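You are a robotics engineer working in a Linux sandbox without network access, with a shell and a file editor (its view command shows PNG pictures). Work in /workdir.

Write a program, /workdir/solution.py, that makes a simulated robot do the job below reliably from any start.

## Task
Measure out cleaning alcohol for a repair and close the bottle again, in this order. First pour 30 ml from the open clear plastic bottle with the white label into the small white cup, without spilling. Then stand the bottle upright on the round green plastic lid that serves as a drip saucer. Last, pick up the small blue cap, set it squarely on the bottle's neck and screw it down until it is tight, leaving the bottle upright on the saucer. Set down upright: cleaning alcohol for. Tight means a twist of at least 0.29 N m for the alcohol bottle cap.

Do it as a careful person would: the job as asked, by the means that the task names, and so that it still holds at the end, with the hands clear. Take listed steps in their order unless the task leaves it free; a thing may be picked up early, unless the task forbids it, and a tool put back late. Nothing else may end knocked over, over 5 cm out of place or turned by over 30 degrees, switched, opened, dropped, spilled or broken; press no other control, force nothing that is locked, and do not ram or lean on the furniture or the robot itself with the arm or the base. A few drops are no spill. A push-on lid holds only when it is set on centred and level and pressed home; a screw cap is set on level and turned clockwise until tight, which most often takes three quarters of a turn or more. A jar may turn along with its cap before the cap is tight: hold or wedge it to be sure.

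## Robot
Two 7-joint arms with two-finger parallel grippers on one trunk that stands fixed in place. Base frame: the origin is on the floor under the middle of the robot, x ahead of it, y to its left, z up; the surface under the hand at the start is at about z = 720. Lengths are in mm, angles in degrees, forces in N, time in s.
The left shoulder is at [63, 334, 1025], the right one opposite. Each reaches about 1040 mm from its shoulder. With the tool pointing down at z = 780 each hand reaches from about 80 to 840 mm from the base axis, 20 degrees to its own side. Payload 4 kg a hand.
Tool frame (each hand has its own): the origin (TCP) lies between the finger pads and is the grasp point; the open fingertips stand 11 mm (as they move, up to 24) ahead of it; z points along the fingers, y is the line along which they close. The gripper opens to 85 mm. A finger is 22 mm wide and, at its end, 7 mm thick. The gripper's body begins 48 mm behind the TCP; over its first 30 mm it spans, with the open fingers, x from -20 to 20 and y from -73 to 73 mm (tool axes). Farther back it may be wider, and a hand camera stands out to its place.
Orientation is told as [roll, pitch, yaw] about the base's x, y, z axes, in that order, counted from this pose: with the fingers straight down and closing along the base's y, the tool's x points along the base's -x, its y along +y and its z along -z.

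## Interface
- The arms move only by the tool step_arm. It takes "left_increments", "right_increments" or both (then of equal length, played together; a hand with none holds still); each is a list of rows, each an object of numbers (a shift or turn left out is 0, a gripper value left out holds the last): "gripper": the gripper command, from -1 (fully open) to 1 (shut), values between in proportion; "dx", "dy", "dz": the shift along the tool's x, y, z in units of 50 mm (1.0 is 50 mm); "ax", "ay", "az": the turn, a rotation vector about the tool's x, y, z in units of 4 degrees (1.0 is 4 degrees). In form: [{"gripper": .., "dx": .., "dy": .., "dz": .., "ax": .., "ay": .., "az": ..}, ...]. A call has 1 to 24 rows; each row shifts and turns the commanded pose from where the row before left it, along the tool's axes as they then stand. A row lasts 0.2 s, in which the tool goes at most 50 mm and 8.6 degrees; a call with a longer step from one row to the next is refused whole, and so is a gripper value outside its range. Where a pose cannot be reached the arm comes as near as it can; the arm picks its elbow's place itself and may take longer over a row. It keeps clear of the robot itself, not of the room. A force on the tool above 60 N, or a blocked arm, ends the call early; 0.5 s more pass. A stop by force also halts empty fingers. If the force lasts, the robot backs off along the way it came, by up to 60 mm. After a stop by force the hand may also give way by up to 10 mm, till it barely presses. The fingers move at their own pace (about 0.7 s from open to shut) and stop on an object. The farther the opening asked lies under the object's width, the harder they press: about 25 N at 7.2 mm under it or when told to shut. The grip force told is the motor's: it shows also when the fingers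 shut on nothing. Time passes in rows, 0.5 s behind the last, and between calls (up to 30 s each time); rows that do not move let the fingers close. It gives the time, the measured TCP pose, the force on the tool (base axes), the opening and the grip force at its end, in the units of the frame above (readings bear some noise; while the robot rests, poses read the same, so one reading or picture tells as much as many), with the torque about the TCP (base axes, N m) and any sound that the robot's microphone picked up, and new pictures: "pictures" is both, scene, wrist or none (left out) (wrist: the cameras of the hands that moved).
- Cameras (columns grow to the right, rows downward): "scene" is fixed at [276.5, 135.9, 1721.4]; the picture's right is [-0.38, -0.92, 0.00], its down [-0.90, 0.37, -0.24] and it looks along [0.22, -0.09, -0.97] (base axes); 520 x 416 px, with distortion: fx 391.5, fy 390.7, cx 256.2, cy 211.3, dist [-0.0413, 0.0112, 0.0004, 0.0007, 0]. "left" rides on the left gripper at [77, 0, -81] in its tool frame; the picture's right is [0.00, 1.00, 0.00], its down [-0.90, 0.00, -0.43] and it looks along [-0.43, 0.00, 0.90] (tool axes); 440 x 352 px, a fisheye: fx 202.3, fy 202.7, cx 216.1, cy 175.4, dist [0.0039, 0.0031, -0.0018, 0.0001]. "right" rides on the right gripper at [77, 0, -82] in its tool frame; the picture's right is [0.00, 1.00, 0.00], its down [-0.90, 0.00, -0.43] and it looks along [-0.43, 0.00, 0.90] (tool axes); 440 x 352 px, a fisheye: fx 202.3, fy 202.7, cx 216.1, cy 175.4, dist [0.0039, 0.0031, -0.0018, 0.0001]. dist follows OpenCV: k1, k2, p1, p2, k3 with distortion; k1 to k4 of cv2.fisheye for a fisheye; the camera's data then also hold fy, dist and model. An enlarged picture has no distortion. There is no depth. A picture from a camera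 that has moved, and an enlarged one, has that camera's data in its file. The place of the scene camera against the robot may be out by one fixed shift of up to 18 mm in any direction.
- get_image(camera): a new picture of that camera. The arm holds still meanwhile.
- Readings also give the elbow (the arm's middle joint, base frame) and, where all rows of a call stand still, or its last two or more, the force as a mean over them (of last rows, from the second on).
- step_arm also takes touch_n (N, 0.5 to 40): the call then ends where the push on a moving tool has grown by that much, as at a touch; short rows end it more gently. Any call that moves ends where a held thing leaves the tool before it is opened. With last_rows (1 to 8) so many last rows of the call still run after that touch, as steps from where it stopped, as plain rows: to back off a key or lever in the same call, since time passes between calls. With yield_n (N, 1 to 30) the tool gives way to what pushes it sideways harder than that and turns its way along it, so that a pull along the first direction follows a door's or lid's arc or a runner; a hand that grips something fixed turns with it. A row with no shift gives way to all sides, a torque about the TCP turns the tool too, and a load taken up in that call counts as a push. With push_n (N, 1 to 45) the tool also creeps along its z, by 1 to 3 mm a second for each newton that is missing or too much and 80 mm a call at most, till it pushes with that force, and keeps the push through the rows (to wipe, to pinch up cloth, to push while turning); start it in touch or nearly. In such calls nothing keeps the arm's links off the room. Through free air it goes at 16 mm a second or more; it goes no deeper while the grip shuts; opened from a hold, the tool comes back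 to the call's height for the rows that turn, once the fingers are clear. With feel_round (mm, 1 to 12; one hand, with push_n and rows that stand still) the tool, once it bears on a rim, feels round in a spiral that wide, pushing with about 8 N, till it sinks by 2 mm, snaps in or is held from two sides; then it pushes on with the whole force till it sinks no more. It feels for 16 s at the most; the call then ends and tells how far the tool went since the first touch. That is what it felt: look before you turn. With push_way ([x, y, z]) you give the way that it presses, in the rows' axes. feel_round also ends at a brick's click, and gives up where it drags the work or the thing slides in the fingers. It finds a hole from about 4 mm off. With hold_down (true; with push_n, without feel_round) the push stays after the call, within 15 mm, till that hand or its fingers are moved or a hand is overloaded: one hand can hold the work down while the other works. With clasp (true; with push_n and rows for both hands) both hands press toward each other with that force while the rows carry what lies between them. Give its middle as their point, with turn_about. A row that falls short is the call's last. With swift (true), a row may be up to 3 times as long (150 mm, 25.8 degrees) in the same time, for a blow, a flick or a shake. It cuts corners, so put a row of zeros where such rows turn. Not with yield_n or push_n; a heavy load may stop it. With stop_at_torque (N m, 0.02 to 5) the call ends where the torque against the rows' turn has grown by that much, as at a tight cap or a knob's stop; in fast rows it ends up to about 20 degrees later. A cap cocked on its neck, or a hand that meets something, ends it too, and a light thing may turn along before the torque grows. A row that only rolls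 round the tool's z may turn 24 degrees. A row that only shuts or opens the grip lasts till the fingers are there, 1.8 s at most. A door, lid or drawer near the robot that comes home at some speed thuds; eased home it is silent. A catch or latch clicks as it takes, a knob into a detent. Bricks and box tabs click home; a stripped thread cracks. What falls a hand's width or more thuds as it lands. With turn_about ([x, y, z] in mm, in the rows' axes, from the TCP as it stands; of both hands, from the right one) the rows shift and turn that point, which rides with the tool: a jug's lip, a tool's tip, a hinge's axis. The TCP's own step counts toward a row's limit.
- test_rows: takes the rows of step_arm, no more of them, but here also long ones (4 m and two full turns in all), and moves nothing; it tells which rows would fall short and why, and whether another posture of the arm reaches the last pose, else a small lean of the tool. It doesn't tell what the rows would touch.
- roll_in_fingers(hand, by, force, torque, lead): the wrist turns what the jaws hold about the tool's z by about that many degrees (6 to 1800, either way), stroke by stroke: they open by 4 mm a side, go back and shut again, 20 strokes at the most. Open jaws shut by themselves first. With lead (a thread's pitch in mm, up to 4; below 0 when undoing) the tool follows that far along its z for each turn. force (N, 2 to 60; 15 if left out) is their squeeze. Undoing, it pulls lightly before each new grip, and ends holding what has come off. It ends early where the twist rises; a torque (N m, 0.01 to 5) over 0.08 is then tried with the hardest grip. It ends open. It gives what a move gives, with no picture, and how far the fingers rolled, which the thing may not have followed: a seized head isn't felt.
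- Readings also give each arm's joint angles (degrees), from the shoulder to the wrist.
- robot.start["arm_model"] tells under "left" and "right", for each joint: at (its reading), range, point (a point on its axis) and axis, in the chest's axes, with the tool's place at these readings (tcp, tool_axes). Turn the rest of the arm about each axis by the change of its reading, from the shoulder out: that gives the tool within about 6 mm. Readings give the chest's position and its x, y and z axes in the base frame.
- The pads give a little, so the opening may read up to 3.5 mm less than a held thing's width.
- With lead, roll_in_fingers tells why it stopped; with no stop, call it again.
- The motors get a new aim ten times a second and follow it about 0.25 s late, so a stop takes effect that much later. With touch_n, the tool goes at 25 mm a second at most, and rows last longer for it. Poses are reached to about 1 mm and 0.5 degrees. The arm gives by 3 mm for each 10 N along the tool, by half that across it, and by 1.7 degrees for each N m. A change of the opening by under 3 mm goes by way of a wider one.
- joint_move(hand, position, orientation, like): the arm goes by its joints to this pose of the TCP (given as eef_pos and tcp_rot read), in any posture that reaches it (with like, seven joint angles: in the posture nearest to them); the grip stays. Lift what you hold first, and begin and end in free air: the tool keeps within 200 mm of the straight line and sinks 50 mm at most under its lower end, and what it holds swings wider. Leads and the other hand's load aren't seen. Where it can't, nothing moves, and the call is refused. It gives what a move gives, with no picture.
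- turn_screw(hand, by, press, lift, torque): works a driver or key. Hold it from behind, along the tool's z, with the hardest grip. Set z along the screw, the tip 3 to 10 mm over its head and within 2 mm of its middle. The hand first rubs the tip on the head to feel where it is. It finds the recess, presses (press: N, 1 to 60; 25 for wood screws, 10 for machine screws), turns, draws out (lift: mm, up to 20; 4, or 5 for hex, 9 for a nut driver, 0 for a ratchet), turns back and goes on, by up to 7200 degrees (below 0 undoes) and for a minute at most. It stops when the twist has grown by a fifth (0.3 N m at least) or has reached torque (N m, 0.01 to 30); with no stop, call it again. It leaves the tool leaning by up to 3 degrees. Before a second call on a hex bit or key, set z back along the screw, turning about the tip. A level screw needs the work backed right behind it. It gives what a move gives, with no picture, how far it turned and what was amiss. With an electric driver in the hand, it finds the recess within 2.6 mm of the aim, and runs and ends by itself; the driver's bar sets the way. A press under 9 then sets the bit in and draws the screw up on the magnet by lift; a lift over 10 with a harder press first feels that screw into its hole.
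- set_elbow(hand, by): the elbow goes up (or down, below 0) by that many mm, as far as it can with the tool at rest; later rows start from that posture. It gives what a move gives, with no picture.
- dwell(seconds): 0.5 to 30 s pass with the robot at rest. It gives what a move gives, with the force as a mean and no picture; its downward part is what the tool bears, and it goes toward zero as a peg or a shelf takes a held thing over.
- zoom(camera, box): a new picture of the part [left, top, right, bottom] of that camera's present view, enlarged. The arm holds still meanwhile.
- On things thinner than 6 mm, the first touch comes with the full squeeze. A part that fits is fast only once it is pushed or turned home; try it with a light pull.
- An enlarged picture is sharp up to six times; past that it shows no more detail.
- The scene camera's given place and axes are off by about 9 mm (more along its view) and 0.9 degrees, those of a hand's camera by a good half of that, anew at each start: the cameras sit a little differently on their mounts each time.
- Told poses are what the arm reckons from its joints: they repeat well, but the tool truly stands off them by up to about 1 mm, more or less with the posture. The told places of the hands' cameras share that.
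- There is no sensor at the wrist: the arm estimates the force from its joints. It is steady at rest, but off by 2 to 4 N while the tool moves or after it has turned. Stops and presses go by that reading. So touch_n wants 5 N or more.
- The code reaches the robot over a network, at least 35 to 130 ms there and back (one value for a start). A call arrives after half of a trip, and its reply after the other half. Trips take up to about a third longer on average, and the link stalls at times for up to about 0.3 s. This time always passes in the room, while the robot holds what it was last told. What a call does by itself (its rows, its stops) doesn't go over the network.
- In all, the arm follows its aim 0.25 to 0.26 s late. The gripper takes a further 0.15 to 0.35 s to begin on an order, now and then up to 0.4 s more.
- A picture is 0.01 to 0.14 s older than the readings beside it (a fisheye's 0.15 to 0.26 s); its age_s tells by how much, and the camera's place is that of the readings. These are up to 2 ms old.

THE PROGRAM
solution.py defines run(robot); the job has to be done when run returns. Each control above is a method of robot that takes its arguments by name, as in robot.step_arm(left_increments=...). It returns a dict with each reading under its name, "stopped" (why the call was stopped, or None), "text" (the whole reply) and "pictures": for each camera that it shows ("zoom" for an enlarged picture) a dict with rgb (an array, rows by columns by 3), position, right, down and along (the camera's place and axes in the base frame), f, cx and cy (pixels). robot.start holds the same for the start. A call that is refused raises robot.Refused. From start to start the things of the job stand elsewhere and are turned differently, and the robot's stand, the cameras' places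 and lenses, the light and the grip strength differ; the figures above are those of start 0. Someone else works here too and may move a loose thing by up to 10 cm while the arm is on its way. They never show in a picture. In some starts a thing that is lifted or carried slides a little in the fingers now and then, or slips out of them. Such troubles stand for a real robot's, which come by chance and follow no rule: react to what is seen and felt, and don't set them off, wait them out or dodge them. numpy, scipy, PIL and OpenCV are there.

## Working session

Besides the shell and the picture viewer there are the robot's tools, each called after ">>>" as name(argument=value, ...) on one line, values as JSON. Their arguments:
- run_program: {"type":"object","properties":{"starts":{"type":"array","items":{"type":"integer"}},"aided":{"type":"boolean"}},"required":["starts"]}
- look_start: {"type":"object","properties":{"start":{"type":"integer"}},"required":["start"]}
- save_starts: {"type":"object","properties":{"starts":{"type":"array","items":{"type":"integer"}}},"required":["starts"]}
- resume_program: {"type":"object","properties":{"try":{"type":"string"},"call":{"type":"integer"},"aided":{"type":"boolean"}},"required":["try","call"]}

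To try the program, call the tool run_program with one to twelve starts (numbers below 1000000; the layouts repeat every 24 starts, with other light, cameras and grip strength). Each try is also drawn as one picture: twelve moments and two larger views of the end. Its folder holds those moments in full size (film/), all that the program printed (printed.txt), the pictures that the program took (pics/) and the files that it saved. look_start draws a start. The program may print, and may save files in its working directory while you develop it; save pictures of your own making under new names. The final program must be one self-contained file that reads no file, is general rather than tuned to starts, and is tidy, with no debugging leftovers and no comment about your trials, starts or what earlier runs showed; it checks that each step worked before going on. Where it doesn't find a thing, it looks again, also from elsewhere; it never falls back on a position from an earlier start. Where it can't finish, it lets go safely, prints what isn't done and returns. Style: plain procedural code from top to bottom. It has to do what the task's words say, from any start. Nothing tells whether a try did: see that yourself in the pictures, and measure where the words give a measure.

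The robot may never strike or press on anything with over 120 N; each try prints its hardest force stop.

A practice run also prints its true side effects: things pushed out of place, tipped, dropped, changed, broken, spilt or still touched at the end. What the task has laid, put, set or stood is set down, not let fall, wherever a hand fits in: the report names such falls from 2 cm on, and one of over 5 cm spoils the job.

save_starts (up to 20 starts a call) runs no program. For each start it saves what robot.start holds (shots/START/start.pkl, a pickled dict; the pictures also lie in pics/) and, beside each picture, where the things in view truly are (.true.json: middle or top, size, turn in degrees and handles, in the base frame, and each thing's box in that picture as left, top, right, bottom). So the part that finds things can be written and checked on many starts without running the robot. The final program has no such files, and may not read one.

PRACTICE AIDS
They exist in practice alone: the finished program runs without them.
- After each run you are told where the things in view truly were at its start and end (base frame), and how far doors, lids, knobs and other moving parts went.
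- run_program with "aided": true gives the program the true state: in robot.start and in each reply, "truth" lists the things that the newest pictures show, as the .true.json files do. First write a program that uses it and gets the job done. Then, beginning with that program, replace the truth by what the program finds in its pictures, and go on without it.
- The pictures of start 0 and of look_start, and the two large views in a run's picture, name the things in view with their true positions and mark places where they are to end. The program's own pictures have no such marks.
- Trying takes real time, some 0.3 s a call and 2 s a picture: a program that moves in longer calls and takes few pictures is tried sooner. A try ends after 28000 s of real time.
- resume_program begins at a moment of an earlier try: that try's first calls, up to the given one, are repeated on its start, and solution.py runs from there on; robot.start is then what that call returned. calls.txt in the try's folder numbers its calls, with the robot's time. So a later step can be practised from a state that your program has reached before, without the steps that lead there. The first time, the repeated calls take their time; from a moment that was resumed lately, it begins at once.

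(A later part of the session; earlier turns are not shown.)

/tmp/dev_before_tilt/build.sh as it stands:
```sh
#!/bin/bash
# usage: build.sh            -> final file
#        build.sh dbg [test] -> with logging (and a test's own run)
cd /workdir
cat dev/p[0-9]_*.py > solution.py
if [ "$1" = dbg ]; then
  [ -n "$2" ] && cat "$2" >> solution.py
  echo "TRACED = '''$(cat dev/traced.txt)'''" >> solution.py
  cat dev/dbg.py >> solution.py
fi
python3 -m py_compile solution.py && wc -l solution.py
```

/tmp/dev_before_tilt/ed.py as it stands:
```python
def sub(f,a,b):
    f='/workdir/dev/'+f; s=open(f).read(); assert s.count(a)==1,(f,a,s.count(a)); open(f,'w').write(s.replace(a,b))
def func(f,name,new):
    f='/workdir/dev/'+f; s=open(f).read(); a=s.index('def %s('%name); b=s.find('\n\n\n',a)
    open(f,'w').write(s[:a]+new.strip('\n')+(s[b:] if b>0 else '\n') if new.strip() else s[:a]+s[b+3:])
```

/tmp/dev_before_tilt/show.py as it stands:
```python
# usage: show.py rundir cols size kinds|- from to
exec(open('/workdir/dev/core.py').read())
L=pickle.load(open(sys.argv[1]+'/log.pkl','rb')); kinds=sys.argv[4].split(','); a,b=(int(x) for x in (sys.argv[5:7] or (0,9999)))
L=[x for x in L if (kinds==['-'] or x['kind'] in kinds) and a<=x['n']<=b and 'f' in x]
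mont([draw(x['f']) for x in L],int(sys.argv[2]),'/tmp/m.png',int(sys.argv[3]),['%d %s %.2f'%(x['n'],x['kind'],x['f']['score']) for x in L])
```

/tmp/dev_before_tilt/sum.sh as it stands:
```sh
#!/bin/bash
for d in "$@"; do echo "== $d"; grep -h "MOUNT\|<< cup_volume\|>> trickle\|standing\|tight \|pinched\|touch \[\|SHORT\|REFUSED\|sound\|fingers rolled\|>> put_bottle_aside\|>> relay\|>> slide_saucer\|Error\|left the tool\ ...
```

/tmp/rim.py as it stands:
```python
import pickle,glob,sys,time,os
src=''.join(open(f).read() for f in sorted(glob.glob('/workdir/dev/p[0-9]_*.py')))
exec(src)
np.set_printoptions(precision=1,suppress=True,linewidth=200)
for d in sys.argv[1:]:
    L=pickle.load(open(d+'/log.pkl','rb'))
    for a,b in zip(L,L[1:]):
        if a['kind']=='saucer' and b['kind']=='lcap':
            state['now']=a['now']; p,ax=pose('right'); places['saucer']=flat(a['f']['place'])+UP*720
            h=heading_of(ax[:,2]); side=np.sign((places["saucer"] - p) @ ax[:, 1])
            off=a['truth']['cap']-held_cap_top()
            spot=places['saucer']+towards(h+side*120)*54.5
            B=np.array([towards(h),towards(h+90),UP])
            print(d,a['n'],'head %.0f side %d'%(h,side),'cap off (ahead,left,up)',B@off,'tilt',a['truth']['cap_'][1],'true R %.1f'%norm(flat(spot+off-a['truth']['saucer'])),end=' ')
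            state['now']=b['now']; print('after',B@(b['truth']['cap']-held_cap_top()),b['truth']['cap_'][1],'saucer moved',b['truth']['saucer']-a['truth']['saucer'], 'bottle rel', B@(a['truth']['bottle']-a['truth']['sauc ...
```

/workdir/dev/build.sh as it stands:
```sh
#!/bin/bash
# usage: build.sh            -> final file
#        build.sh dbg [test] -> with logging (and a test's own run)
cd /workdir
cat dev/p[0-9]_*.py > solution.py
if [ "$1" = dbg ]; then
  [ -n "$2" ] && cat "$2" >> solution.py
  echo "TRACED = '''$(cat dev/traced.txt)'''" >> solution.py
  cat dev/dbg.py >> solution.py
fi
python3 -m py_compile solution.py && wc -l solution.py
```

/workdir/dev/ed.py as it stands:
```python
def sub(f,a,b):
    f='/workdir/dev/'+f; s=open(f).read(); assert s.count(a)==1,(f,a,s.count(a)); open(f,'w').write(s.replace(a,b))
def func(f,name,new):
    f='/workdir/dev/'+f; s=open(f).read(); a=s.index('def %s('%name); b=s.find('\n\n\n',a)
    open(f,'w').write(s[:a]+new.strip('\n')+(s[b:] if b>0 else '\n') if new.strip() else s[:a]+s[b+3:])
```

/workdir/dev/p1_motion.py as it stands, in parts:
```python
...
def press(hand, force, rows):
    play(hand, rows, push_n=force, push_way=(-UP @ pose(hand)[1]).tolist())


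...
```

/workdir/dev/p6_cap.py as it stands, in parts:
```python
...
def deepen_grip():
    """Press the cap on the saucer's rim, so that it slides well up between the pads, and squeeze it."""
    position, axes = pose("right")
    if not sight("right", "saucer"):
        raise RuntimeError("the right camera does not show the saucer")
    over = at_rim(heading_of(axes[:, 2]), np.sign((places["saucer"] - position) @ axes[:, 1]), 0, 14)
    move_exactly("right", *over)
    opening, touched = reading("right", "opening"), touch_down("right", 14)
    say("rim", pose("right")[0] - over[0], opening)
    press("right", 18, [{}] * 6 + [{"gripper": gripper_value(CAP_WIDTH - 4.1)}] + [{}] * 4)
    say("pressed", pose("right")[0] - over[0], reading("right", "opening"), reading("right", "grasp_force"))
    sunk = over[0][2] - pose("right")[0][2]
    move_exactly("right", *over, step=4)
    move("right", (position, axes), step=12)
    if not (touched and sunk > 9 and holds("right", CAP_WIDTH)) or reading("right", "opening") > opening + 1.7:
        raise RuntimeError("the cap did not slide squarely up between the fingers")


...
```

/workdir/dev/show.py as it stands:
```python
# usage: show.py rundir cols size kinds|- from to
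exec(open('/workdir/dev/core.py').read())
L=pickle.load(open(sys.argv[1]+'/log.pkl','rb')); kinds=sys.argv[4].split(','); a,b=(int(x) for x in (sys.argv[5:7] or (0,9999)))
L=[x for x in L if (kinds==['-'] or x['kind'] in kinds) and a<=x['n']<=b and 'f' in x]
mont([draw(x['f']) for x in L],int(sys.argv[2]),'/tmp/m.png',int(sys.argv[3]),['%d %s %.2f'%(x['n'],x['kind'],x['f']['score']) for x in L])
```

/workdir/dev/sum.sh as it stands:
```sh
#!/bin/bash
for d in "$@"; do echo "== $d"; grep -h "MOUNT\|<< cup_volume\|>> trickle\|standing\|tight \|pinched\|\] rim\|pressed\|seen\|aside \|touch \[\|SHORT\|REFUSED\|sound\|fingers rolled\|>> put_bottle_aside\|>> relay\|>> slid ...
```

>>> run_program(starts=[2,9,13,14,15,17], aided=true)

```text
start 2: the program ran to its end; ended at 505 s after 369 calls; force stops 0; side effects: none; picture: runs/040_start2/film.png
truly, at the start (base frame, mm): cleaning alcohol bottle middle [488.0, 195.0, 777.0], turned 130.0 degrees; parts washing cup middle [649.0, 183.0, 745.0], turned 58.0 degrees; green plastic lid middle [926.0, 74.0, 724.0], turned 48.0 degrees; glass fuse middle [550.0, -193.0, 723.0], turned 100.0 degrees; alcohol bottle cap middle [600.0, -43.0, 721.0], turned 90.0 degrees; blackened fuse middle [600.0, -193.0, 723.0], turned 100.0 degrees; dusting brush middle [598.0, -365.0, 724.0], turned 10.0 degrees
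truly, at the end (base frame, mm): cleaning alcohol bottle middle [925.0, 78.0, 780.0], turned 136.0 degrees; parts washing cup middle [649.0, 183.0, 745.0], turned 58.0 degrees; green plastic lid middle [926.0, 69.0, 724.0], turned 42.0 degrees; sorting tray middle [480.0, -490.0, 731.0], turned 90.0 degrees; grey 9 V battery middle [628.0, -450.0, 728.0], turned -180.0 degrees; dusting brush middle [598.0, -365.0, 724.0], turned 10.0 degrees; blue 9 V battery middle [628.0, -490.0, 728.0], turned -180.0 degrees; glass fuse middle [550.0, -193.0, 723.0], turned 100.0 degrees; blackened fuse middle [600.0, -193.0, 723.0], turned 100.0 degrees
truly, parts that move: spares drawer slides from 0 (shut) to 280 (open) mm: 0 at the start, 0 to 0 on the way, 0 at the end; tool drawer slides from 0 (shut) to 280 (open) mm: 0 at the start, 0 to 0 on the way, 0 at the end
The cup holds 28.5 ml.
The cap sits squarely and took a twist of 0.42 N m.
The job is done.

start 9: the program ran to its end; ended at 647 s after 531 calls; force stops 0; side effects: none; picture: runs/040_start9/film.png
truly, at the start (base frame, mm): cleaning alcohol bottle middle [454.0, 64.0, 777.0], turned -16.0 degrees; parts washing cup middle [765.0, 137.0, 745.0], turned -102.0 degrees; green plastic lid middle [884.0, -227.0, 724.0], turned 168.0 degrees; alcohol bottle cap middle [608.0, -200.0, 721.0], turned 90.0 degrees
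truly, at the end (base frame, mm): cleaning alcohol bottle middle [878.0, -219.0, 780.0], turned 46.0 degrees; parts washing cup middle [765.0, 137.0, 745.0], turned -102.0 degrees; green plastic lid middle [881.0, -226.0, 724.0], turned 159.0 degrees; dusting brush middle [548.0, -465.0, 724.0], turned 10.0 degrees; glass fuse middle [558.0, -350.0, 723.0], turned 100.0 degrees; sorting tray middle [430.0, -590.0, 731.0], turned 90.0 degrees; grey 9 V battery middle [578.0, -550.0, 728.0], turned -180.0 degrees; blackened fuse middle [608.0, -350.0, 723.0], turned 100.0 degrees; blue 9 V battery middle [578.0, -590.0, 728.0], turned -180.0 degrees
truly, parts that move: spares drawer slides from 0 (shut) to 280 (open) mm: 0 at the start, 0 to 0 on the way, 0 at the end
The cup holds 30.3 ml.
Trouble: the cap did not slide squarely up between the fingers
The cap sits squarely and took a twist of 0.42 N m.
The job is done.

start 13: the program ran to its end; ended at 385 s after 297 calls; force stops 0; side effects: none; picture: runs/040_start13/film.png
truly, at the start (base frame, mm): cleaning alcohol bottle middle [367.0, -28.0, 777.0], turned 106.0 degrees; parts washing cup middle [319.0, 97.0, 745.0], turned -105.0 degrees; green plastic lid middle [575.0, 55.0, 724.0], turned -5.0 degrees; alcohol bottle cap middle [390.0, -150.0, 721.0], turned 90.0 degrees; blackened fuse middle [390.0, -300.0, 723.0], turned 100.0 degrees; glass fuse middle [340.0, -300.0, 723.0], turned 100.0 degrees; dusting brush middle [498.0, -415.0, 724.0], turned 10.0 degrees; grey 9 V battery middle [528.0, -500.0, 728.0], turned -180.0 degrees
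truly, at the end (base frame, mm): cleaning alcohol bottle middle [572.0, 62.0, 780.0], turned 149.0 degrees; parts washing cup middle [319.0, 97.0, 745.0], turned -105.0 degrees; green plastic lid middle [575.0, 54.0, 724.0], turned -6.0 degrees; dusting brush middle [498.0, -415.0, 724.0], turned 10.0 degrees; grey 9 V battery middle [528.0, -500.0, 728.0], turned -180.0 degrees; blue 9 V battery middle [528.0, -540.0, 728.0], turned -180.0 degrees; sorting tray middle [380.0, -540.0, 731.0], turned 90.0 degrees; blackened fuse middle [390.0, -300.0, 723.0], turned 100.0 degrees; glass fuse middle [340.0, -300.0, 723.0], turned 100.0 degrees; alcohol bottle cap middle [572.0, 62.0, 840.0], turned 134.0 degrees
truly, parts that move: spares drawer slides from 0 (shut) to 280 (open) mm: 0 at the start, 0 to 0 on the way, 0 at the end; tool drawer slides from 0 (shut) to 280 (open) mm: 0 at the start, 0 to 0 on the way, 0 at the end
The cup holds 32.2 ml.
The cap sits squarely and took a twist of 0.42 N m.
The job is done.

start 14: the program ran to its end; ended at 508 s after 421 calls; force stops 0; side effects: none; picture: runs/040_start14/film.png
truly, at the start (base frame, mm): cleaning alcohol bottle middle [633.0, 124.0, 777.0], turned 179.0 degrees; parts washing cup middle [311.0, 220.0, 745.0], turned -8.0 degrees; green plastic lid middle [560.0, -45.0, 724.0], turned -88.0 degrees; alcohol bottle cap middle [500.0, -134.0, 721.0], turned 90.0 degrees; glass fuse middle [450.0, -284.0, 723.0], turned 100.0 degrees; blackened fuse middle [500.0, -284.0, 723.0], turned 100.0 degrees
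truly, at the end (base frame, mm): cleaning alcohol bottle middle [558.0, -39.0, 780.0], turned 69.0 degrees; parts washing cup middle [311.0, 220.0, 745.0], turned -8.0 degrees; green plastic lid middle [560.0, -45.0, 724.0], turned -88.0 degrees; dusting brush middle [498.0, -465.0, 724.0], turned 10.0 degrees; grey 9 V battery middle [528.0, -550.0, 728.0], turned -180.0 degrees; glass fuse middle [450.0, -284.0, 723.0], turned 100.0 degrees; blackened fuse middle [500.0, -284.0, 723.0], turned 100.0 degrees; blue 9 V battery middle [528.0, -590.0, 728.0], turned -180.0 degrees; sorting tray middle [380.0, -590.0, 731.0], turned 90.0 degrees; alcohol bottle cap middle [558.0, -39.0, 840.0], turned -172.0 degrees
truly, parts that move: spares drawer slides from 0 (shut) to 280 (open) mm: 0 at the start, 0 to 0 on the way, 0 at the end; tool drawer slides from 0 (shut) to 280 (open) mm: 0 at the start, 0 to 0 on the way, 0 at the end
The cup holds 31.8 ml.
Trouble: the left camera does not show the cap upright
The cap sits squarely and took a twist of 0.42 N m.
The job is done.

start 15: the program ran to its end; ended at 408 s after 327 calls; force stops 0; side effects: none; picture: runs/040_start15/film.png
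truly, at the start (base frame, mm): cleaning alcohol bottle middle [468.0, 111.0, 777.0], turned 113.0 degrees; parts washing cup middle [361.0, 377.0, 745.0], turned -171.0 degrees; green plastic lid middle [602.0, -175.0, 724.0], turned 72.0 degrees; blackened fuse middle [428.0, -250.0, 723.0], turned 100.0 degrees; alcohol bottle cap middle [428.0, -100.0, 721.0], turned 90.0 degrees; glass fuse middle [378.0, -250.0, 723.0], turned 100.0 degrees; dusting brush middle [548.0, -365.0, 724.0], turned 10.0 degrees; grey 9 V battery middle [578.0, -450.0, 728.0], turned -180.0 degrees; blue 9 V battery middle [578.0, -490.0, 728.0], turned -180.0 degrees; sorting tray middle [430.0, -490.0, 731.0], turned 90.0 degrees
truly, at the end (base frame, mm): cleaning alcohol bottle middle [600.0, -169.0, 780.0], turned 168.0 degrees; parts washing cup middle [361.0, 377.0, 745.0], turned -171.0 degrees; green plastic lid middle [603.0, -175.0, 724.0], turned 72.0 degrees; sorting tray middle [430.0, -490.0, 731.0], turned 90.0 degrees; grey 9 V battery middle [578.0, -450.0, 728.0], turned -180.0 degrees; blue 9 V battery middle [578.0, -490.0, 728.0], turned -180.0 degrees; dusting brush middle [548.0, -365.0, 724.0], turned 10.0 degrees; alcohol bottle cap middle [600.0, -168.0, 840.0], turned -150.0 degrees; blackened fuse middle [428.0, -250.0, 723.0], turned 100.0 degrees
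truly, parts that move: spares drawer slides from 0 (shut) to 280 (open) mm: 0 at the start, 0 to 0 on the way, 0 at the end; tool drawer slides from 0 (shut) to 280 (open) mm: 0 at the start, 0 to 0 on the way, 0 at the end
The cup holds 29.9 ml.
The cap sits squarely and took a twist of 0.42 N m.
The job is done.

start 17: the program ran to its end; ended at 506 s after 412 calls; force stops 0; side effects: none; picture: runs/040_start17/film.png
truly, at the start (base frame, mm): cleaning alcohol bottle middle [343.0, -90.0, 777.0], turned -4.0 degrees; parts washing cup middle [383.0, 151.0, 745.0], turned 95.0 degrees; green plastic lid middle [496.0, -230.0, 724.0], turned 72.0 degrees; blackened fuse middle [387.0, -350.0, 723.0], turned 100.0 degrees; glass fuse middle [337.0, -350.0, 723.0], turned 100.0 degrees; dusting brush middle [548.0, -465.0, 724.0], turned 10.0 degrees; alcohol bottle cap middle [387.0, -200.0, 721.0], turned 90.0 degrees; sorting tray middle [430.0, -590.0, 731.0], turned 90.0 degrees; grey 9 V battery middle [578.0, -550.0, 728.0], turned -180.0 degrees; blue 9 V battery middle [578.0, -590.0, 728.0], turned -180.0 degrees
truly, at the end (base frame, mm): cleaning alcohol bottle middle [498.0, -221.0, 780.0], turned 53.0 degrees; parts washing cup middle [383.0, 151.0, 745.0], turned 95.0 degrees; green plastic lid middle [495.0, -230.0, 724.0], turned 72.0 degrees; alcohol bottle cap middle [498.0, -221.0, 840.0], turned -156.0 degrees; dusting brush middle [548.0, -465.0, 724.0], turned 10.0 degrees; blackened fuse middle [387.0, -350.0, 723.0], turned 100.0 degrees; glass fuse middle [337.0, -350.0, 723.0], turned 100.0 degrees; sorting tray middle [430.0, -590.0, 731.0], turned 90.0 degrees; grey 9 V battery middle [578.0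, -550.0, 728.0], turned -180.0 degrees; blue 9 V battery middle [578.0, -590.0, 728.0], turned -180.0 degrees
truly, parts that move: spares drawer slides from 0 (shut) to 280 (open) mm: 0 at the start, 0 to 0 on the way, 0 at the end; tool drawer slides from 0 (shut) to 280 (open) mm: 0 at the start, 0 to 0 on the way, 0 at the end
The cup holds 29.9 ml.
Trouble: the cap did not slide squarely up between the fingers
The cap sits squarely and took a twist of 0.42 N m.
The job is done.
```

```bash
cd /workdir; sed -i 's/MOUNT\\|//; s/\\|>> carry"/"/' dev/sum.sh; sed -i "s/| cut -c1/| sed -E 's\/([0-9]\\\\.[0-9]{2})[0-9]+\/\\\\1\/g' | cut -c1/" dev/sum.sh; W=70 dev/sum.sh runs/040*; python3 /tmp/rim.py runs/040*; grep -h "cap_\|fit lcap\|lean" runs/040_start14/log.txt | cut -c1-140 | head -20;  python3 dev/show.py runs/040_start14 6 250 lcap,neck
```

```text
== runs/040_start13
 0.0|109 >> trickle -116.84 -80 86.72 0.0| 0.0| 0.0| 0.0| 0.0| 0.0| 0.0| 6.77| 15.98| 22.12| 25.28| 27.11| 32.22|222 touch [ 0.5 -1.3  0.1]|223 stopped: step_arm stopped in row 10 (right hand): the held thing l|223 pinched [ 1.8 -0.7  0.6] 26.7 2.1|231 rim [-0.2  0.5 -5.3] 26.7|232 pressed [  1.7   1.8 -11.7] 28.1 16.7|246 seen [ 2.1  1.4 -1.8] [ 1.4 -2.4  2.5]|250 aside -0.42 along -7.18 lean 2.13 [ 1.6 -3.2 -3.4]|254 aside -0.30 along -3.93 lean 0.38 [ 0.4 -0.2 -2.4]|256 standing 5.19 [ -0.7  -3.  121.1]|274 ['fingers rolled: 266.0', 'strokes: 4', 'stopped: the twist at the|279 tight [ -1.3   0.7 116.7] 0.19|
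== runs/040_start14
 0.0|103 >> trickle -114.30 -80 86.72 0.0| 0.0| 0.0| 0.0| 0.0| 0.0| 0.0| 6.77| 14.27| 21.23| 23.92| 25.73| 25.73| 27.56| 31.75|224 touch [-0.7  0.6 -0.1]|225 stopped: step_arm stopped in row 10 (right hand): the held thing l|225 pinched [-0.8  0.3  0.4] 27.2 3.3|237 rim [-0.4 -0.4 -5.2] 27.2|238 pressed [  0.4   1.  -10.5] 28.3 24.6|252 seen [ 1.4 -0.2 -1. ] [-1.   0.5  2.5]|336 touch [-0.6  0.9 -0.1]|337 pinched [-0.6  0.1  0.4] 27.2 5.0|349 rim [ 0.2  0.3 -5.7] 27.2|350 pressed [  1.2   1.2 -11.8] 27.7 23.3|364 seen [ 0.9  0.5 -1.8] [-1.1  0.8  2.5]|370 aside -1.17 along -0.68 lean 1.31 [ 0.6 -1.  -1.7]|380 aside -0.01 along -0.08 lean 0.32 [ 0.7 -1.  -1.9]|382 standing 5.73 [ -1.5   1.4 120.7]|398 ['fingers rolled: 250.0', 'strokes: 4', 'stopped: the twist at the|403 tight [ -1.    0.6 116. ] 0.56|
== runs/040_start15
 0.0|113 >> trickle 98.30 80 86.72 0.0| 0.0| 0.0| 0.0| 0.0| 0.0| 0.0| 9.64| 17.28| 22.12| 26.65| 29.88|230 touch [-0.5  0.4 -0.7]|231 pinched [ 0.4  1.3 -0.1] 27.2 10.8|232 stopped: step_arm stopped in row 2 (right hand): the held thing le|254 touch [ 0.1  0.3 -0.7]|255 pinched [-1.1  0.2 -0.5] 27.2 3.3|263 rim [ 0.4  0.4 -6.1] 27.2|264 pressed [  1.3   0.8 -12.6] 27.5 22.7|276 seen [-0.2 -0.8  0.3] [-2.  -0.4  0.5]|282 aside -1.20 along -0.52 lean 0.58 [ 0.8 -0.7  0.4]|286 aside 0.20 along -0.64 lean 0.25 [ 0.8 -0.4  0.3]|288 standing 5.68 [ -1.3   1.3 119.9]|304 ['fingers rolled: 251.0', 'strokes: 4', 'stopped: the twist at the|309 tight [ -0.4   0.8 117.3] 0.26|
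== runs/040_start17
 0.0|132 >> trickle -104.11 -80 86.72 0.0| 0.0| 0.0| 0.0| 0.0| 0.0| 0.0| 3.54| 16.41| 23.47| 26.19| 29.88|247 touch [ 0.2  0.2 -0. ]|248 pinched [-0.4  0.6  0.3] 27.5 4.0|258 rim [-0.   0.2 -1.4] 27.5|259 pressed [-0.2  0.2 -8.9] 27.5 18.1|337 touch [ 0.  -0.1  0.1]|338 pinched [-0.4  0.1  0.5] 27.3 3.8|348 rim [-0.8  0.3 -4.6] 27.3|349 pressed [ -0.5   0.2 -11.9] 27.5 19.4|363 seen [0.5 0.2 0. ] [ 1.8 -1.   1.2]|367 aside -0.81 along 0.20 lean 0.83 [-2.   1.5 -0.2]|371 aside 0.36 along -0.04 lean 0.38 [-2.2  1.1 -0. ]|373 standing 5.91 [  2.3  -0.1 120.8]|389 ['fingers rolled: 254.0', 'strokes: 4', 'stopped: the twist at the|394 tight [  0.3   1.1 117.7] 0.10|
== runs/040_start2
65 >> slide_saucer|80 touch [ 1.1 -0.1  0.6]| 0.0|137 >> trickle -59.14 -80 86.72 0.0| 0.0| 0.0| 0.0| 0.0| 0.0| 0.0| 6.36| 19.03| 24.37| 27.11| 28.49|248 touch [-0.3  0.2 -0.8]|249 pinched [-0.3  1.3 -0.5] 27.2 2.5|263 rim [-0.1  0.4 -6.7] 27.2|264 pressed [  1.8   1.6 -12.4] 27.6 11.5|278 seen [-0.2 -0.7 -0.3] [-1.  -0.6  0.2]|282 aside -1.91 along -0.49 lean 4.31 [-1.4 -0.  -1.5]|286 aside -0.12 along 0.48 lean 0.53 [-1.1 -0.5 -1.5]|288 standing 5.48 [  0.5   1.5 122.1]|304 ['fingers rolled: 265.0', 'strokes: 4', 'stopped: the twist at the|309 tight [ -0.1   1.8 117.9] 0.58|322 >> slide_saucer [[927.   72.5 720. ]]|337 touch [ 0.6 -0.3 -3.6]|
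== runs/040_start9
47 REFUSED joint_move it found no way there; nothing moved|66 >> slide_saucer|81 touch [-0.3 -0.1  0. ]| 0.0|142 >> trickle -30.14 -80 86.72 0.0| 0.0| 0.0| 0.0| 0.0| 0.0| 0.0| 7.99| 18.59| 24.37| 27.56| 30.35|261 touch [ 0.  -0.8  0.5]|262 pinched [ 0.2 -1.8  0.9] 26.1 3.9|276 rim [ 0.4  0.7 -4.9] 26.1|277 pressed [ 1.9  0.7 -7.5] 27.3 15.1|368 touch [-0.3 -1.2  0.6]|369 pinched [-1.  0.  1.] 26.9 1.9|390 touch [-0.1 -0.5  0.6]|391 pinched [-1.9  1.3  1.3] 26.9 2.8|399 rim [-0.3 -0.1 -4.9] 26.9|400 pressed [  2.7  -0.3 -11.1] 28.1 17.3|414 seen [ 1.1  0.4 -2.3] [-1.5  0.4  2.6]|418 aside -1.10 along -0.30 lean 1.44 [ 1.6 -0.9 -1.6]|422 aside -0.02 along -0.83 lean 0.24 [ 1.4 -0.6 -1.5]|424 standing 5.77 [ -1.    0.7 121.3]|440 ['fingers rolled: 260.0', 'strokes: 4', 'stopped: the twist at the|445 tight [ -0.2   0.9 116.9] 0.04|458 >> slide_saucer [[ 883.4 -225.3  720. ]]|473 touch [ 1.   0.5 -2.9]|489 >> slide_saucer [[ 883.4 -225.3  720. ]]|504 touch [ 0.5 -0.6 -2.2]|
runs/040_start13 227 head 57 side -1 cap off (ahead,left,up) [ 3.4  0.7 -8.9] tilt 0 true R 52.4 after [ 2.6 -0.1 -4.2] 3 saucer moved [ 0. -1.  0.] bottle rel [3.4 5.8 3. ]
runs/040_start14 229 head -12 side -1 cap off (ahead,left,up) [  1.9   0.6 -10.1] tilt 1 true R 54.1 after [ 1.8 -0.5 -8.9] 16 saucer moved [0. 0. 0.] bottle rel [-3.2  5.5  3. ]
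runs/040_start14 341 head -12 side -1 cap off (ahead,left,up) [ 1.8  0.1 -9.9] tilt 5 true R 53.4 after [ 2.  -0.2 -3.5] 1 saucer moved [0. 0. 0.] bottle rel [-3.2  5.5  3. ]
runs/040_start15 259 head -28 side -1 cap off (ahead,left,up) [ 1.6 -0.1 -8.1] tilt 0 true R 55.5 after [ 1.7 -0.5 -2.4] 1 saucer moved [1. 0. 0.] bottle rel [-5.   5.3  3. ]
runs/040_start17 342 head -41 side -1 cap off (ahead,left,up) [-1.1 -0.7 -9.2] tilt 1 true R 54.3 after [-1.7  0.1 -2.9] 1 saucer moved [-1.  0.  0.] bottle rel [-5.2  7.4  3. ]
runs/040_start2 253 head -21 side -1 cap off (ahead,left,up) [ 1.6 -0.  -9. ] tilt 0 true R 53.9 after [ 0.6 -0.2 -3.1] 3 saucer moved [-2. -2.  0.] bottle rel [-4.4  5.8  3. ]
runs/040_start9 395 head 9 side -1 cap off (ahead,left,up) [  1.2  -1.4 -10. ] tilt 0 true R 54.6 after [ 1.7 -1.2 -4.1] 2 saucer moved [0. 0. 0.] bottle rel [-2.   6.4  3. ]
[250 277s]      lean [-0.2  1.1] dz -1.0 [array([503., -27., 863.]), (100.0, 16)]
[250 277s]   fit lcap 0.87 [502.8 -26.6 857. ] d=136 from guess [ 1.4 -0.4]
[251 277s]      lean [0. 0.] dz 1.1 [array([558., -39., 723.]), (70.0, 0)]
[252 277s]      lean [-0.  0.] dz -1.4 [array([558., -39., 723.]), (70.0, 0)]
[256 281s]      lean [-0.9  0.6] dz 0.3 [array([557., -40., 846.]), (100.0, 16)]
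[256 281s]   fit lcap 0.59 [557.5 -41.  840.7] d=86 from guess [ 2.4 -2.5]
[362 408s]      lean [-2.2 -0.8] dz -1.8 [array([498., -26., 869.]), (98.0, 1)]
[362 408s]   fit lcap 0.87 [497.5 -24.6 857. ] d=137 from guess [1.5 0.7]
[363 408s]      lean [ 0. -0.] dz 1.1 [array([558., -39., 723.]), (69.0, 0)]
[364 408s]      lean [-0.  0.] dz -1.4 [array([558., -39., 723.]), (69.0, 0)]
[370 413s]      lean [0.8 1.1] dz -1.7 [array([557., -40., 851.]), (98.0, 1)]
[370 413s]   fit lcap 0.98 [555.3 -40.3 838.5] d=85 from guess [ 0.4 -1.2]
[370 413s] aside -1.1795877049618884 along -0.6801297224968387 lean 1.3194274103644494 [ 0.6 -1.  -1.7]
[380 418s]      lean [ 0.2 -0.3] dz -1.9 [array([558., -39., 851.]), (98.0, 1)]
[380 418s]   fit lcap 0.98 [556.6 -39.3 838.4] d=84 from guess [ 0.7 -1. ]
[380 418s] aside -0.014748083915917308 along -0.0838040972426092 lean 0.3287301623914888 [ 0.7 -1.  -1.9]
[388 428s]      lean [-0.2  0.4] dz -0.0 [array([558., -39., 841.]), (98.0, 0)]
[388 428s]   fit lcap 0.93 [556.5 -39.9 828.2] d=88 from guess [-1.   0.5]
[403 475s]      lean [-0.3  0.5] dz -3.0 [array([558., -39., 838.]), (-172.0, 0)]
[403 475s]   fit lcap 0.96 [556.6 -40.  825.2] d=90 from guess [-0.9  0.5]
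```

View /tmp/m.png

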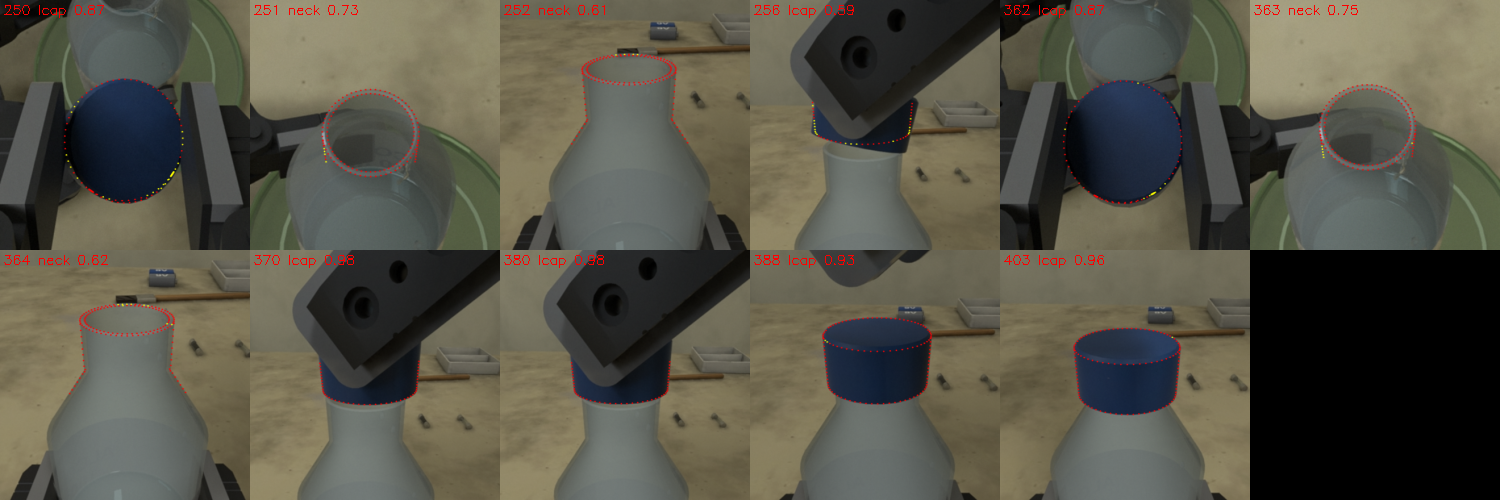

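```bash
cd /workdir; cat > /tmp/e.py <<'E'
exec(open('/workdir/dev/ed.py').read())
sub('p6_cap.py','press("right", 18, [{}] * 6 +','press("right", 18, [{}] * 10 +')
E
python3 /tmp/e.py; dev/build.sh dbg
```

```text
1618 solution.py
```

>>> run_program(starts=[4,7,10,12,16,18,19,20,21,22,23,25], aided=true)

```text
start 4: the program ran to its end; ended at 699 s after 597 calls; force stops 0; side effects: none; picture: runs/041_start4/film.png
truly, at the start (base frame, mm): cleaning alcohol bottle middle [457.0, -228.0, 777.0], turned 3.0 degrees; parts washing cup middle [668.0, 271.0, 745.0], turned 16.0 degrees; green plastic lid middle [753.0, -100.0, 724.0], turned 136.0 degrees; glass fuse middle [483.0, -300.0, 723.0], turned 100.0 degrees; blackened fuse middle [533.0, -300.0, 723.0], turned 100.0 degrees; alcohol bottle cap middle [533.0, -150.0, 721.0], turned 90.0 degrees; dusting brush middle [498.0, -415.0, 724.0], turned 10.0 degrees
truly, at the end (base frame, mm): cleaning alcohol bottle middle [751.0, -96.0, 780.0], turned 111.0 degrees; parts washing cup middle [668.0, 271.0, 745.0], turned 16.0 degrees; green plastic lid middle [753.0, -102.0, 724.0], turned 136.0 degrees; dusting brush middle [498.0, -415.0, 724.0], turned 10.0 degrees; grey 9 V battery middle [528.0, -500.0, 728.0], turned -180.0 degrees; blue 9 V battery middle [528.0, -540.0, 728.0], turned -180.0 degrees; sorting tray middle [380.0, -540.0, 731.0], turned 90.0 degrees; glass fuse middle [483.0, -300.0, 723.0], turned 100.0 degrees; blackened fuse middle [533.0, -300.0, 723.0], turned 100.0 degrees
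truly, parts that move: spares drawer slides from 0 (shut) to 280 (open) mm: 0 at the start, 0 to 0 on the way, 0 at the end
The cup holds 30.8 ml.
Trouble: stopped in row 11 (right hand): the held thing left the tool; the commanded pose is now the measured one
The cap sits squarely and took a twist of 0.42 N m.
The job is done.

start 7: the program ran to its end; ended at 811 s after 651 calls; force stops 0; side effects: none; picture: runs/041_start7/film.png
truly, at the start (base frame, mm): cleaning alcohol bottle middle [342.0, -88.0, 777.0], turned 106.0 degrees; parts washing cup middle [462.0, 93.0, 745.0], turned -110.0 degrees; green plastic lid middle [668.0, -93.0, 724.0], turned 161.0 degrees; blackened fuse middle [362.0, -300.0, 723.0], turned 100.0 degrees; dusting brush middle [498.0, -415.0, 724.0], turned 10.0 degrees; glass fuse middle [312.0, -300.0, 723.0], turned 100.0 degrees; alcohol bottle cap middle [362.0, -150.0, 721.0], turned 90.0 degrees; grey 9 V battery middle [528.0, -500.0, 728.0], turned -180.0 degrees; blue 9 V battery middle [528.0, -540.0, 728.0], turned -180.0 degrees; sorting tray middle [380.0, -540.0, 731.0], turned 90.0 degrees
truly, at the end (base frame, mm): cleaning alcohol bottle middle [666.0, -88.0, 780.0], turned 142.0 degrees; parts washing cup middle [462.0, 93.0, 745.0], turned -110.0 degrees; green plastic lid middle [664.0, -94.0, 724.0], turned 159.0 degrees; dusting brush middle [498.0, -415.0, 724.0], turned 10.0 degrees; grey 9 V battery middle [528.0, -500.0, 728.0], turned -180.0 degrees; blue 9 V battery middle [528.0, -540.0, 728.0], turned -180.0 degrees; sorting tray middle [380.0, -540.0, 731.0], turned 90.0 degrees; blackened fuse middle [362.0, -300.0, 723.0], turned 100.0 degrees; glass fuse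 middle [312.0, -300.0, 723.0], turned 100.0 degrees; alcohol bottle cap middle [666.0, -88.0, 840.0], turned 111.0 degrees
truly, parts that move: spares drawer slides from 0 (shut) to 280 (open) mm: 0 at the start, 0 to 0 on the way, 0 at the end; tool drawer slides from 0 (shut) to 280 (open) mm: 0 at the start, 0 to 0 on the way, 0 at the end
The cup holds 32.7 ml.
Trouble: the cap did not slide squarely up between the fingers
Trouble: the cap did not slide squarely up between the fingers
Trouble: the cap did not slide squarely up between the fingers
The cap sits squarely and took a twist of 0.42 N m.
The job is done.

start 10: the program ran to its end; ended at 493 s after 385 calls; force stops 0; side effects: none; picture: runs/041_start10/film.png
truly, at the start (base frame, mm): cleaning alcohol bottle middle [448.0, 0.0, 777.0], turned -7.0 degrees; parts washing cup middle [588.0, 377.0, 745.0], turned 9.0 degrees; green plastic lid middle [845.0, 36.0, 724.0], turned -13.0 degrees; alcohol bottle cap middle [634.0, -100.0, 721.0], turned 90.0 degrees; blackened fuse middle [634.0, -250.0, 723.0], turned 100.0 degrees; dusting brush middle [498.0, -365.0, 724.0], turned 10.0 degrees; grey 9 V battery middle [528.0, -450.0, 728.0], turned -180.0 degrees
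truly, at the end (base frame, mm): cleaning alcohol bottle middle [836.0, 48.0, 780.0], turned 12.0 degrees; parts washing cup middle [588.0, 377.0, 745.0], turned 9.0 degrees; green plastic lid middle [838.0, 40.0, 724.0], turned -24.0 degrees; grey 9 V battery middle [528.0, -450.0, 728.0], turned -180.0 degrees; blue 9 V battery middle [528.0, -490.0, 728.0], turned -180.0 degrees; dusting brush middle [498.0, -365.0, 724.0], turned 10.0 degrees; sorting tray middle [380.0, -490.0, 731.0], turned 90.0 degrees; glass fuse middle [584.0, -250.0, 723.0], turned 100.0 degrees; blackened fuse middle [634.0, -250.0, 723.0], turned 100.0 degrees
The cup holds 29.9 ml.
The cap sits squarely and took a twist of 0.42 N m.
The job is done.

start 12: the program ran to its end; ended at 506 s after 380 calls; force stops 0; side effects: none; picture: runs/041_start12/film.png
truly, at the start (base frame, mm): cleaning alcohol bottle middle [338.0, -62.0, 777.0], turned 142.0 degrees; parts washing cup middle [576.0, 118.0, 745.0], turned 110.0 degrees; green plastic lid middle [827.0, 5.0, 724.0], turned 99.0 degrees; blackened fuse middle [500.0, -258.0, 723.0], turned 100.0 degrees; alcohol bottle cap middle [500.0, -108.0, 721.0], turned 90.0 degrees; dusting brush middle [498.0, -415.0, 724.0], turned 10.0 degrees; grey 9 V battery middle [528.0, -500.0, 728.0], turned -180.0 degrees; blue 9 V battery middle [528.0, -540.0, 728.0], turned -180.0 degrees
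truly, at the end (base frame, mm): cleaning alcohol bottle middle [823.0, 12.0, 780.0], turned -141.0 degrees; parts washing cup middle [576.0, 118.0, 745.0], turned 110.0 degrees; green plastic lid middle [826.0, 4.0, 724.0], turned 111.0 degrees; dusting brush middle [498.0, -415.0, 724.0], turned 10.0 degrees; grey 9 V battery middle [528.0, -500.0, 728.0], turned -180.0 degrees; blue 9 V battery middle [528.0, -540.0, 728.0], turned -180.0 degrees; sorting tray middle [380.0, -540.0, 731.0], turned 90.0 degrees; glass fuse middle [450.0, -258.0, 723.0], turned 100.0 degrees; blackened fuse middle [500.0, -258.0, 723.0], turned 100.0 degrees
truly, parts that move: spares drawer slides from 0 (shut) to 280 (open) mm: 0 at the start, 0 to 0 on the way, 0 at the end; tool drawer slides from 0 (shut) to 280 (open) mm: 0 at the start, 0 to 0 on the way, 0 at the end
The cup holds 32.2 ml.
The cap sits squarely and took a twist of 0.42 N m.
The job is done.

start 16: the program ran to its end; ended at 467 s after 373 calls; force stops 0; side effects: none; picture: runs/041_start16/film.png
truly, at the start (base frame, mm): cleaning alcohol bottle middle [619.0, -185.0, 777.0], turned -86.0 degrees; parts washing cup middle [519.0, 329.0, 745.0], turned 33.0 degrees; green plastic lid middle [795.0, -164.0, 724.0], turned -17.0 degrees; glass fuse middle [492.0, -300.0, 723.0], turned 100.0 degrees; blackened fuse middle [542.0, -300.0, 723.0], turned 100.0 degrees; alcohol bottle cap middle [542.0, -150.0, 721.0], turned 90.0 degrees; dusting brush middle [598.0, -415.0, 724.0], turned 10.0 degrees
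truly, at the end (base frame, mm): cleaning alcohol bottle middle [793.0, -161.0, 780.0], turned -86.0 degrees; parts washing cup middle [519.0, 329.0, 745.0], turned 33.0 degrees; green plastic lid middle [794.0, -168.0, 724.0], turned -30.0 degrees; sorting tray middle [480.0, -540.0, 731.0], turned 90.0 degrees; glass fuse middle [492.0, -300.0, 723.0], turned 100.0 degrees; dusting brush middle [598.0, -415.0, 724.0], turned 10.0 degrees; blackened fuse middle [542.0, -300.0, 723.0], turned 100.0 degrees; grey 9 V battery middle [628.0, -500.0, 728.0], turned -180.0 degrees; blue 9 V battery middle [628.0, -540.0, 728.0], turned -180.0 degrees
truly, parts that move: spares drawer slides from 0 (shut) to 280 (open) mm: 0 at the start, 0 to 0 on the way, 0 at the end; tool drawer slides from 0 (shut) to 280 (open) mm: 0 at the start, 0 to 0 on the way, 0 at the end
The cup holds 30.3 ml.
The cap sits squarely and took a twist of 0.42 N m.
The job is done.

start 18: the program ran to its end; ended at 630 s after 500 calls; force stops 0; side effects: none; picture: runs/041_start18/film.png
truly, at the start (base frame, mm): cleaning alcohol bottle middle [658.0, 7.0, 777.0], turned -173.0 degrees; parts washing cup middle [554.0, 304.0, 745.0], turned -119.0 degrees; green plastic lid middle [769.0, 106.0, 724.0], turned 105.0 degrees; alcohol bottle cap middle [590.0, -150.0, 721.0], turned 90.0 degrees; blackened fuse middle [590.0, -300.0, 723.0], turned 100.0 degrees; dusting brush middle [548.0, -415.0, 724.0], turned 10.0 degrees
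truly, at the end (base frame, mm): cleaning alcohol bottle middle [762.0, 116.0, 780.0], turned -50.0 degrees; parts washing cup middle [554.0, 304.0, 745.0], turned -119.0 degrees; green plastic lid middle [766.0, 110.0, 724.0], turned 85.0 degrees; dusting brush middle [548.0, -415.0, 724.0], turned 10.0 degrees; sorting tray middle [430.0, -540.0, 731.0], turned 90.0 degrees; grey 9 V battery middle [578.0, -500.0, 728.0], turned -180.0 degrees; blue 9 V battery middle [578.0, -540.0, 728.0], turned -180.0 degrees; blackened fuse middle [590.0, -300.0, 723.0], turned 100.0 degrees
truly, parts that move: spares drawer slides from 0 (shut) to 280 (open) mm: 0 at the start, 0 to 0 on the way, 0 at the end
Trouble: the bottle is not seen in the fingers
The cup holds 29.0 ml.
The cap sits squarely and took a twist of 0.42 N m.
The job is done.

start 19: the program ran to its end; ended at 448 s after 358 calls; force stops 0; side effects: dish was pushed out of place; picture: runs/041_start19/film.png
truly, at the start (base frame, mm): cleaning alcohol bottle middle [552.0, 282.0, 777.0], turned -151.0 degrees; parts washing cup middle [373.0, 299.0, 745.0], turned 161.0 degrees; green plastic lid middle [741.0, -84.0, 724.0], turned 94.0 degrees; alcohol bottle cap middle [550.0, -83.0, 721.0], turned 90.0 degrees; blackened fuse middle [550.0, -233.0, 723.0], turned 100.0 degrees
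truly, at the end (base frame, mm): cleaning alcohol bottle middle [681.0, -89.0, 780.0], turned 113.0 degrees; parts washing cup middle [373.0, 299.0, 745.0], turned 161.0 degrees; green plastic lid middle [681.0, -97.0, 724.0], turned 93.0 degrees; dusting brush middle [548.0, -415.0, 724.0], turned 10.0 degrees; sorting tray middle [430.0, -540.0, 731.0], turned 90.0 degrees; grey 9 V battery middle [578.0, -500.0, 728.0], turned -180.0 degrees; blue 9 V battery middle [578.0, -540.0, 728.0], turned -180.0 degrees; glass fuse middle [500.0, -233.0, 723.0], turned 100.0 degrees; blackened fuse middle [550.0, -233.0, 723.0], turned 100.0 degrees; alcohol bottle cap middle [681.0, -89.0, 840.0], turned -152.0 degrees
truly, parts that move: spares drawer slides from 0 (shut) to 280 (open) mm: 0 at the start, 0 to 0 on the way, 0 at the end
The cup holds 30.8 ml.
The cap sits squarely and took a twist of 0.42 N m.
The job is done.

start 20: the program ran to its end; ended at 481 s after 375 calls; force stops 0; side effects: none; picture: runs/041_start20/film.png
truly, at the start (base frame, mm): cleaning alcohol bottle middle [700.0, 178.0, 777.0], turned -63.0 degrees; parts washing cup middle [601.0, -100.0, 745.0], turned 8.0 degrees; green plastic lid middle [842.0, -40.0, 724.0], turned -59.0 degrees; alcohol bottle cap middle [699.0, -200.0, 721.0], turned 90.0 degrees; blackened fuse middle [699.0, -350.0, 723.0], turned 100.0 degrees; dusting brush middle [598.0, -465.0, 724.0], turned 10.0 degrees
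truly, at the end (base frame, mm): cleaning alcohol bottle middle [832.0, -31.0, 780.0], turned -155.0 degrees; parts washing cup middle [601.0, -100.0, 745.0], turned 8.0 degrees; green plastic lid middle [834.0, -37.0, 724.0], turned -50.0 degrees; dusting brush middle [598.0, -465.0, 724.0], turned 10.0 degrees; sorting tray middle [480.0, -590.0, 731.0], turned 90.0 degrees; grey 9 V battery middle [628.0, -550.0, 728.0], turned -180.0 degrees; glass fuse middle [649.0, -350.0, 723.0], turned 100.0 degrees; blue 9 V battery middle [628.0, -590.0, 728.0], turned -180.0 degrees; blackened fuse middle [699.0, -350.0, 723.0], turned 100.0 degrees
truly, parts that move: spares drawer slides from 0 (shut) to 280 (open) mm: 0 at the start, 0 to 0 on the way, 0 at the end
The cup holds 32.7 ml.
The cap sits squarely and took a twist of 0.42 N m.
The job is done.

start 21: the program ran to its end; ended at 386 s after 311 calls; force stops 0; side effects: none; picture: runs/041_start21/film.png
truly, at the start (base frame, mm): cleaning alcohol bottle middle [341.0, 205.0, 777.0], turned -148.0 degrees; parts washing cup middle [502.0, 219.0, 745.0], turned -137.0 degrees; green plastic lid middle [571.0, 79.0, 724.0], turned 155.0 degrees; alcohol bottle cap middle [450.0, -150.0, 721.0], turned 90.0 degrees; blackened fuse middle [450.0, -300.0, 723.0], turned 100.0 degrees; glass fuse middle [400.0, -300.0, 723.0], turned 100.0 degrees
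truly, at the end (base frame, mm): cleaning alcohol bottle middle [567.0, 86.0, 780.0], turned -146.0 degrees; parts washing cup middle [502.0, 219.0, 745.0], turned -137.0 degrees; green plastic lid middle [571.0, 78.0, 724.0], turned 156.0 degrees; dusting brush middle [498.0, -415.0, 724.0], turned 10.0 degrees; grey 9 V battery middle [528.0, -500.0, 728.0], turned -180.0 degrees; blue 9 V battery middle [528.0, -540.0, 728.0], turned -180.0 degrees; blackened fuse middle [450.0, -300.0, 723.0], turned 100.0 degrees; sorting tray middle [380.0, -540.0, 731.0], turned 90.0 degrees; glass fuse middle [400.0, -300.0, 723.0], turned 100.0 degrees; alcohol bottle cap middle [567.0, 86.0, 840.0], turned -139.0 degrees
truly, parts that move: spares drawer slides from 0 (shut) to 280 (open) mm: 0 at the start, 0 to 0 on the way, 0 at the end; tool drawer slides from 0 (shut) to 280 (open) mm: 0 at the start, 0 to 0 on the way, 0 at the end
The cup holds 33.6 ml.
The cap sits squarely and took a twist of 0.42 N m.
The job is done.

start 22: the program ran to its end; ended at 590 s after 472 calls; force stops 0; side effects: none; picture: runs/041_start22/film.png
truly, at the start (base frame, mm): cleaning alcohol bottle middle [642.0, 168.0, 777.0], turned -27.0 degrees; parts washing cup middle [543.0, 280.0, 745.0], turned -114.0 degrees; green plastic lid middle [861.0, 19.0, 724.0], turned -7.0 degrees; dusting brush middle [548.0, -365.0, 724.0], turned 10.0 degrees; alcohol bottle cap middle [723.0, -100.0, 721.0], turned 90.0 degrees
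truly, at the end (base frame, mm): cleaning alcohol bottle middle [860.0, 25.0, 780.0], turned -140.0 degrees; parts washing cup middle [543.0, 280.0, 745.0], turned -114.0 degrees; green plastic lid middle [859.0, 17.0, 724.0], turned -24.0 degrees; sorting tray middle [430.0, -490.0, 731.0], turned 90.0 degrees; grey 9 V battery middle [578.0, -450.0, 728.0], turned -180.0 degrees; blue 9 V battery middle [578.0, -490.0, 728.0], turned -180.0 degrees; dusting brush middle [548.0, -365.0, 724.0], turned 10.0 degrees; glass fuse middle [673.0, -250.0, 723.0], turned 100.0 degrees; blackened fuse middle [723.0, -250.0, 723.0], turned 100.0 degrees
truly, parts that move: spares drawer slides from 0 (shut) to 280 (open) mm: 0 at the start, 0 to 0 on the way, 0 at the end
The cup holds 29.9 ml.
Trouble: the cap did not slide squarely up between the fingers
The cap sits squarely and took a twist of 0.42 N m.
The job is done.

start 23: the program ran to its end; ended at 550 s after 429 calls; force stops 0; side effects: none; picture: runs/041_start23/film.png
truly, at the start (base frame, mm): cleaning alcohol bottle middle [521.0, 132.0, 777.0], turned -19.0 degrees; parts washing cup middle [667.0, 150.0, 745.0], turned 148.0 degrees; green plastic lid middle [862.0, -51.0, 724.0], turned -98.0 degrees; alcohol bottle cap middle [629.0, -200.0, 721.0], turned 90.0 degrees
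truly, at the end (base frame, mm): cleaning alcohol bottle middle [858.0, -41.0, 780.0], turned 41.0 degrees; parts washing cup middle [667.0, 150.0, 745.0], turned 148.0 degrees; green plastic lid middle [857.0, -48.0, 724.0], turned -104.0 degrees; dusting brush middle [548.0, -465.0, 724.0], turned 10.0 degrees; glass fuse middle [579.0, -350.0, 723.0], turned 100.0 degrees; sorting tray middle [430.0, -590.0, 731.0], turned 90.0 degrees; grey 9 V battery middle [578.0, -550.0, 728.0], turned -180.0 degrees; blackened fuse middle [629.0, -350.0, 723.0], turned 100.0 degrees; blue 9 V battery middle [578.0, -590.0, 728.0], turned -180.0 degrees
truly, parts that move: spares drawer slides from 0 (shut) to 280 (open) mm: 0 at the start, 0 to 0 on the way, 0 at the end
The cup holds 30.8 ml.
The cap sits squarely and took a twist of 0.42 N m.
The job is done.

start 25: the program ran to its end; ended at 458 s after 367 calls; force stops 0; side effects: none; picture: runs/041_start25/film.png
truly, at the start (base frame, mm): cleaning alcohol bottle middle [549.0, -128.0, 777.0], turned 137.0 degrees; parts washing cup middle [787.0, 231.0, 745.0], turned -6.0 degrees; green plastic lid middle [772.0, 88.0, 724.0], turned -125.0 degrees; alcohol bottle cap middle [651.0, -150.0, 721.0], turned 90.0 degrees; blackened fuse middle [651.0, -300.0, 723.0], turned 100.0 degrees; dusting brush middle [548.0, -415.0, 724.0], turned 10.0 degrees; grey 9 V battery middle [578.0, -500.0, 728.0], turned -180.0 degrees; blue 9 V battery middle [578.0, -540.0, 728.0], turned -180.0 degrees; sorting tray middle [430.0, -540.0, 731.0], turned 90.0 degrees
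truly, at the end (base frame, mm): cleaning alcohol bottle middle [765.0, 93.0, 780.0], turned -173.0 degrees; parts washing cup middle [787.0, 231.0, 745.0], turned -5.0 degrees; green plastic lid middle [766.0, 87.0, 724.0], turned -125.0 degrees; dusting brush middle [548.0, -415.0, 724.0], turned 10.0 degrees; sorting tray middle [430.0, -540.0, 731.0], turned 90.0 degrees; grey 9 V battery middle [578.0, -500.0, 728.0], turned -180.0 degrees; blue 9 V battery middle [578.0, -540.0, 728.0], turned -180.0 degrees; glass fuse middle [601.0, -300.0, 723.0], turned 100.0 degrees; blackened fuse middle [651.0, -300.0, 723.0], turned 100.0 degrees
truly, parts that move: spares drawer slides from 0 (shut) to 280 (open) mm: 0 at the start, 0 to 0 on the way, 0 at the end; tool drawer slides from 0 (shut) to 280 (open) mm: 0 at the start, 0 to 0 on the way, 0 at the end
The cup holds 31.3 ml.
The cap sits squarely and took a twist of 0.42 N m.
The job is done.
```

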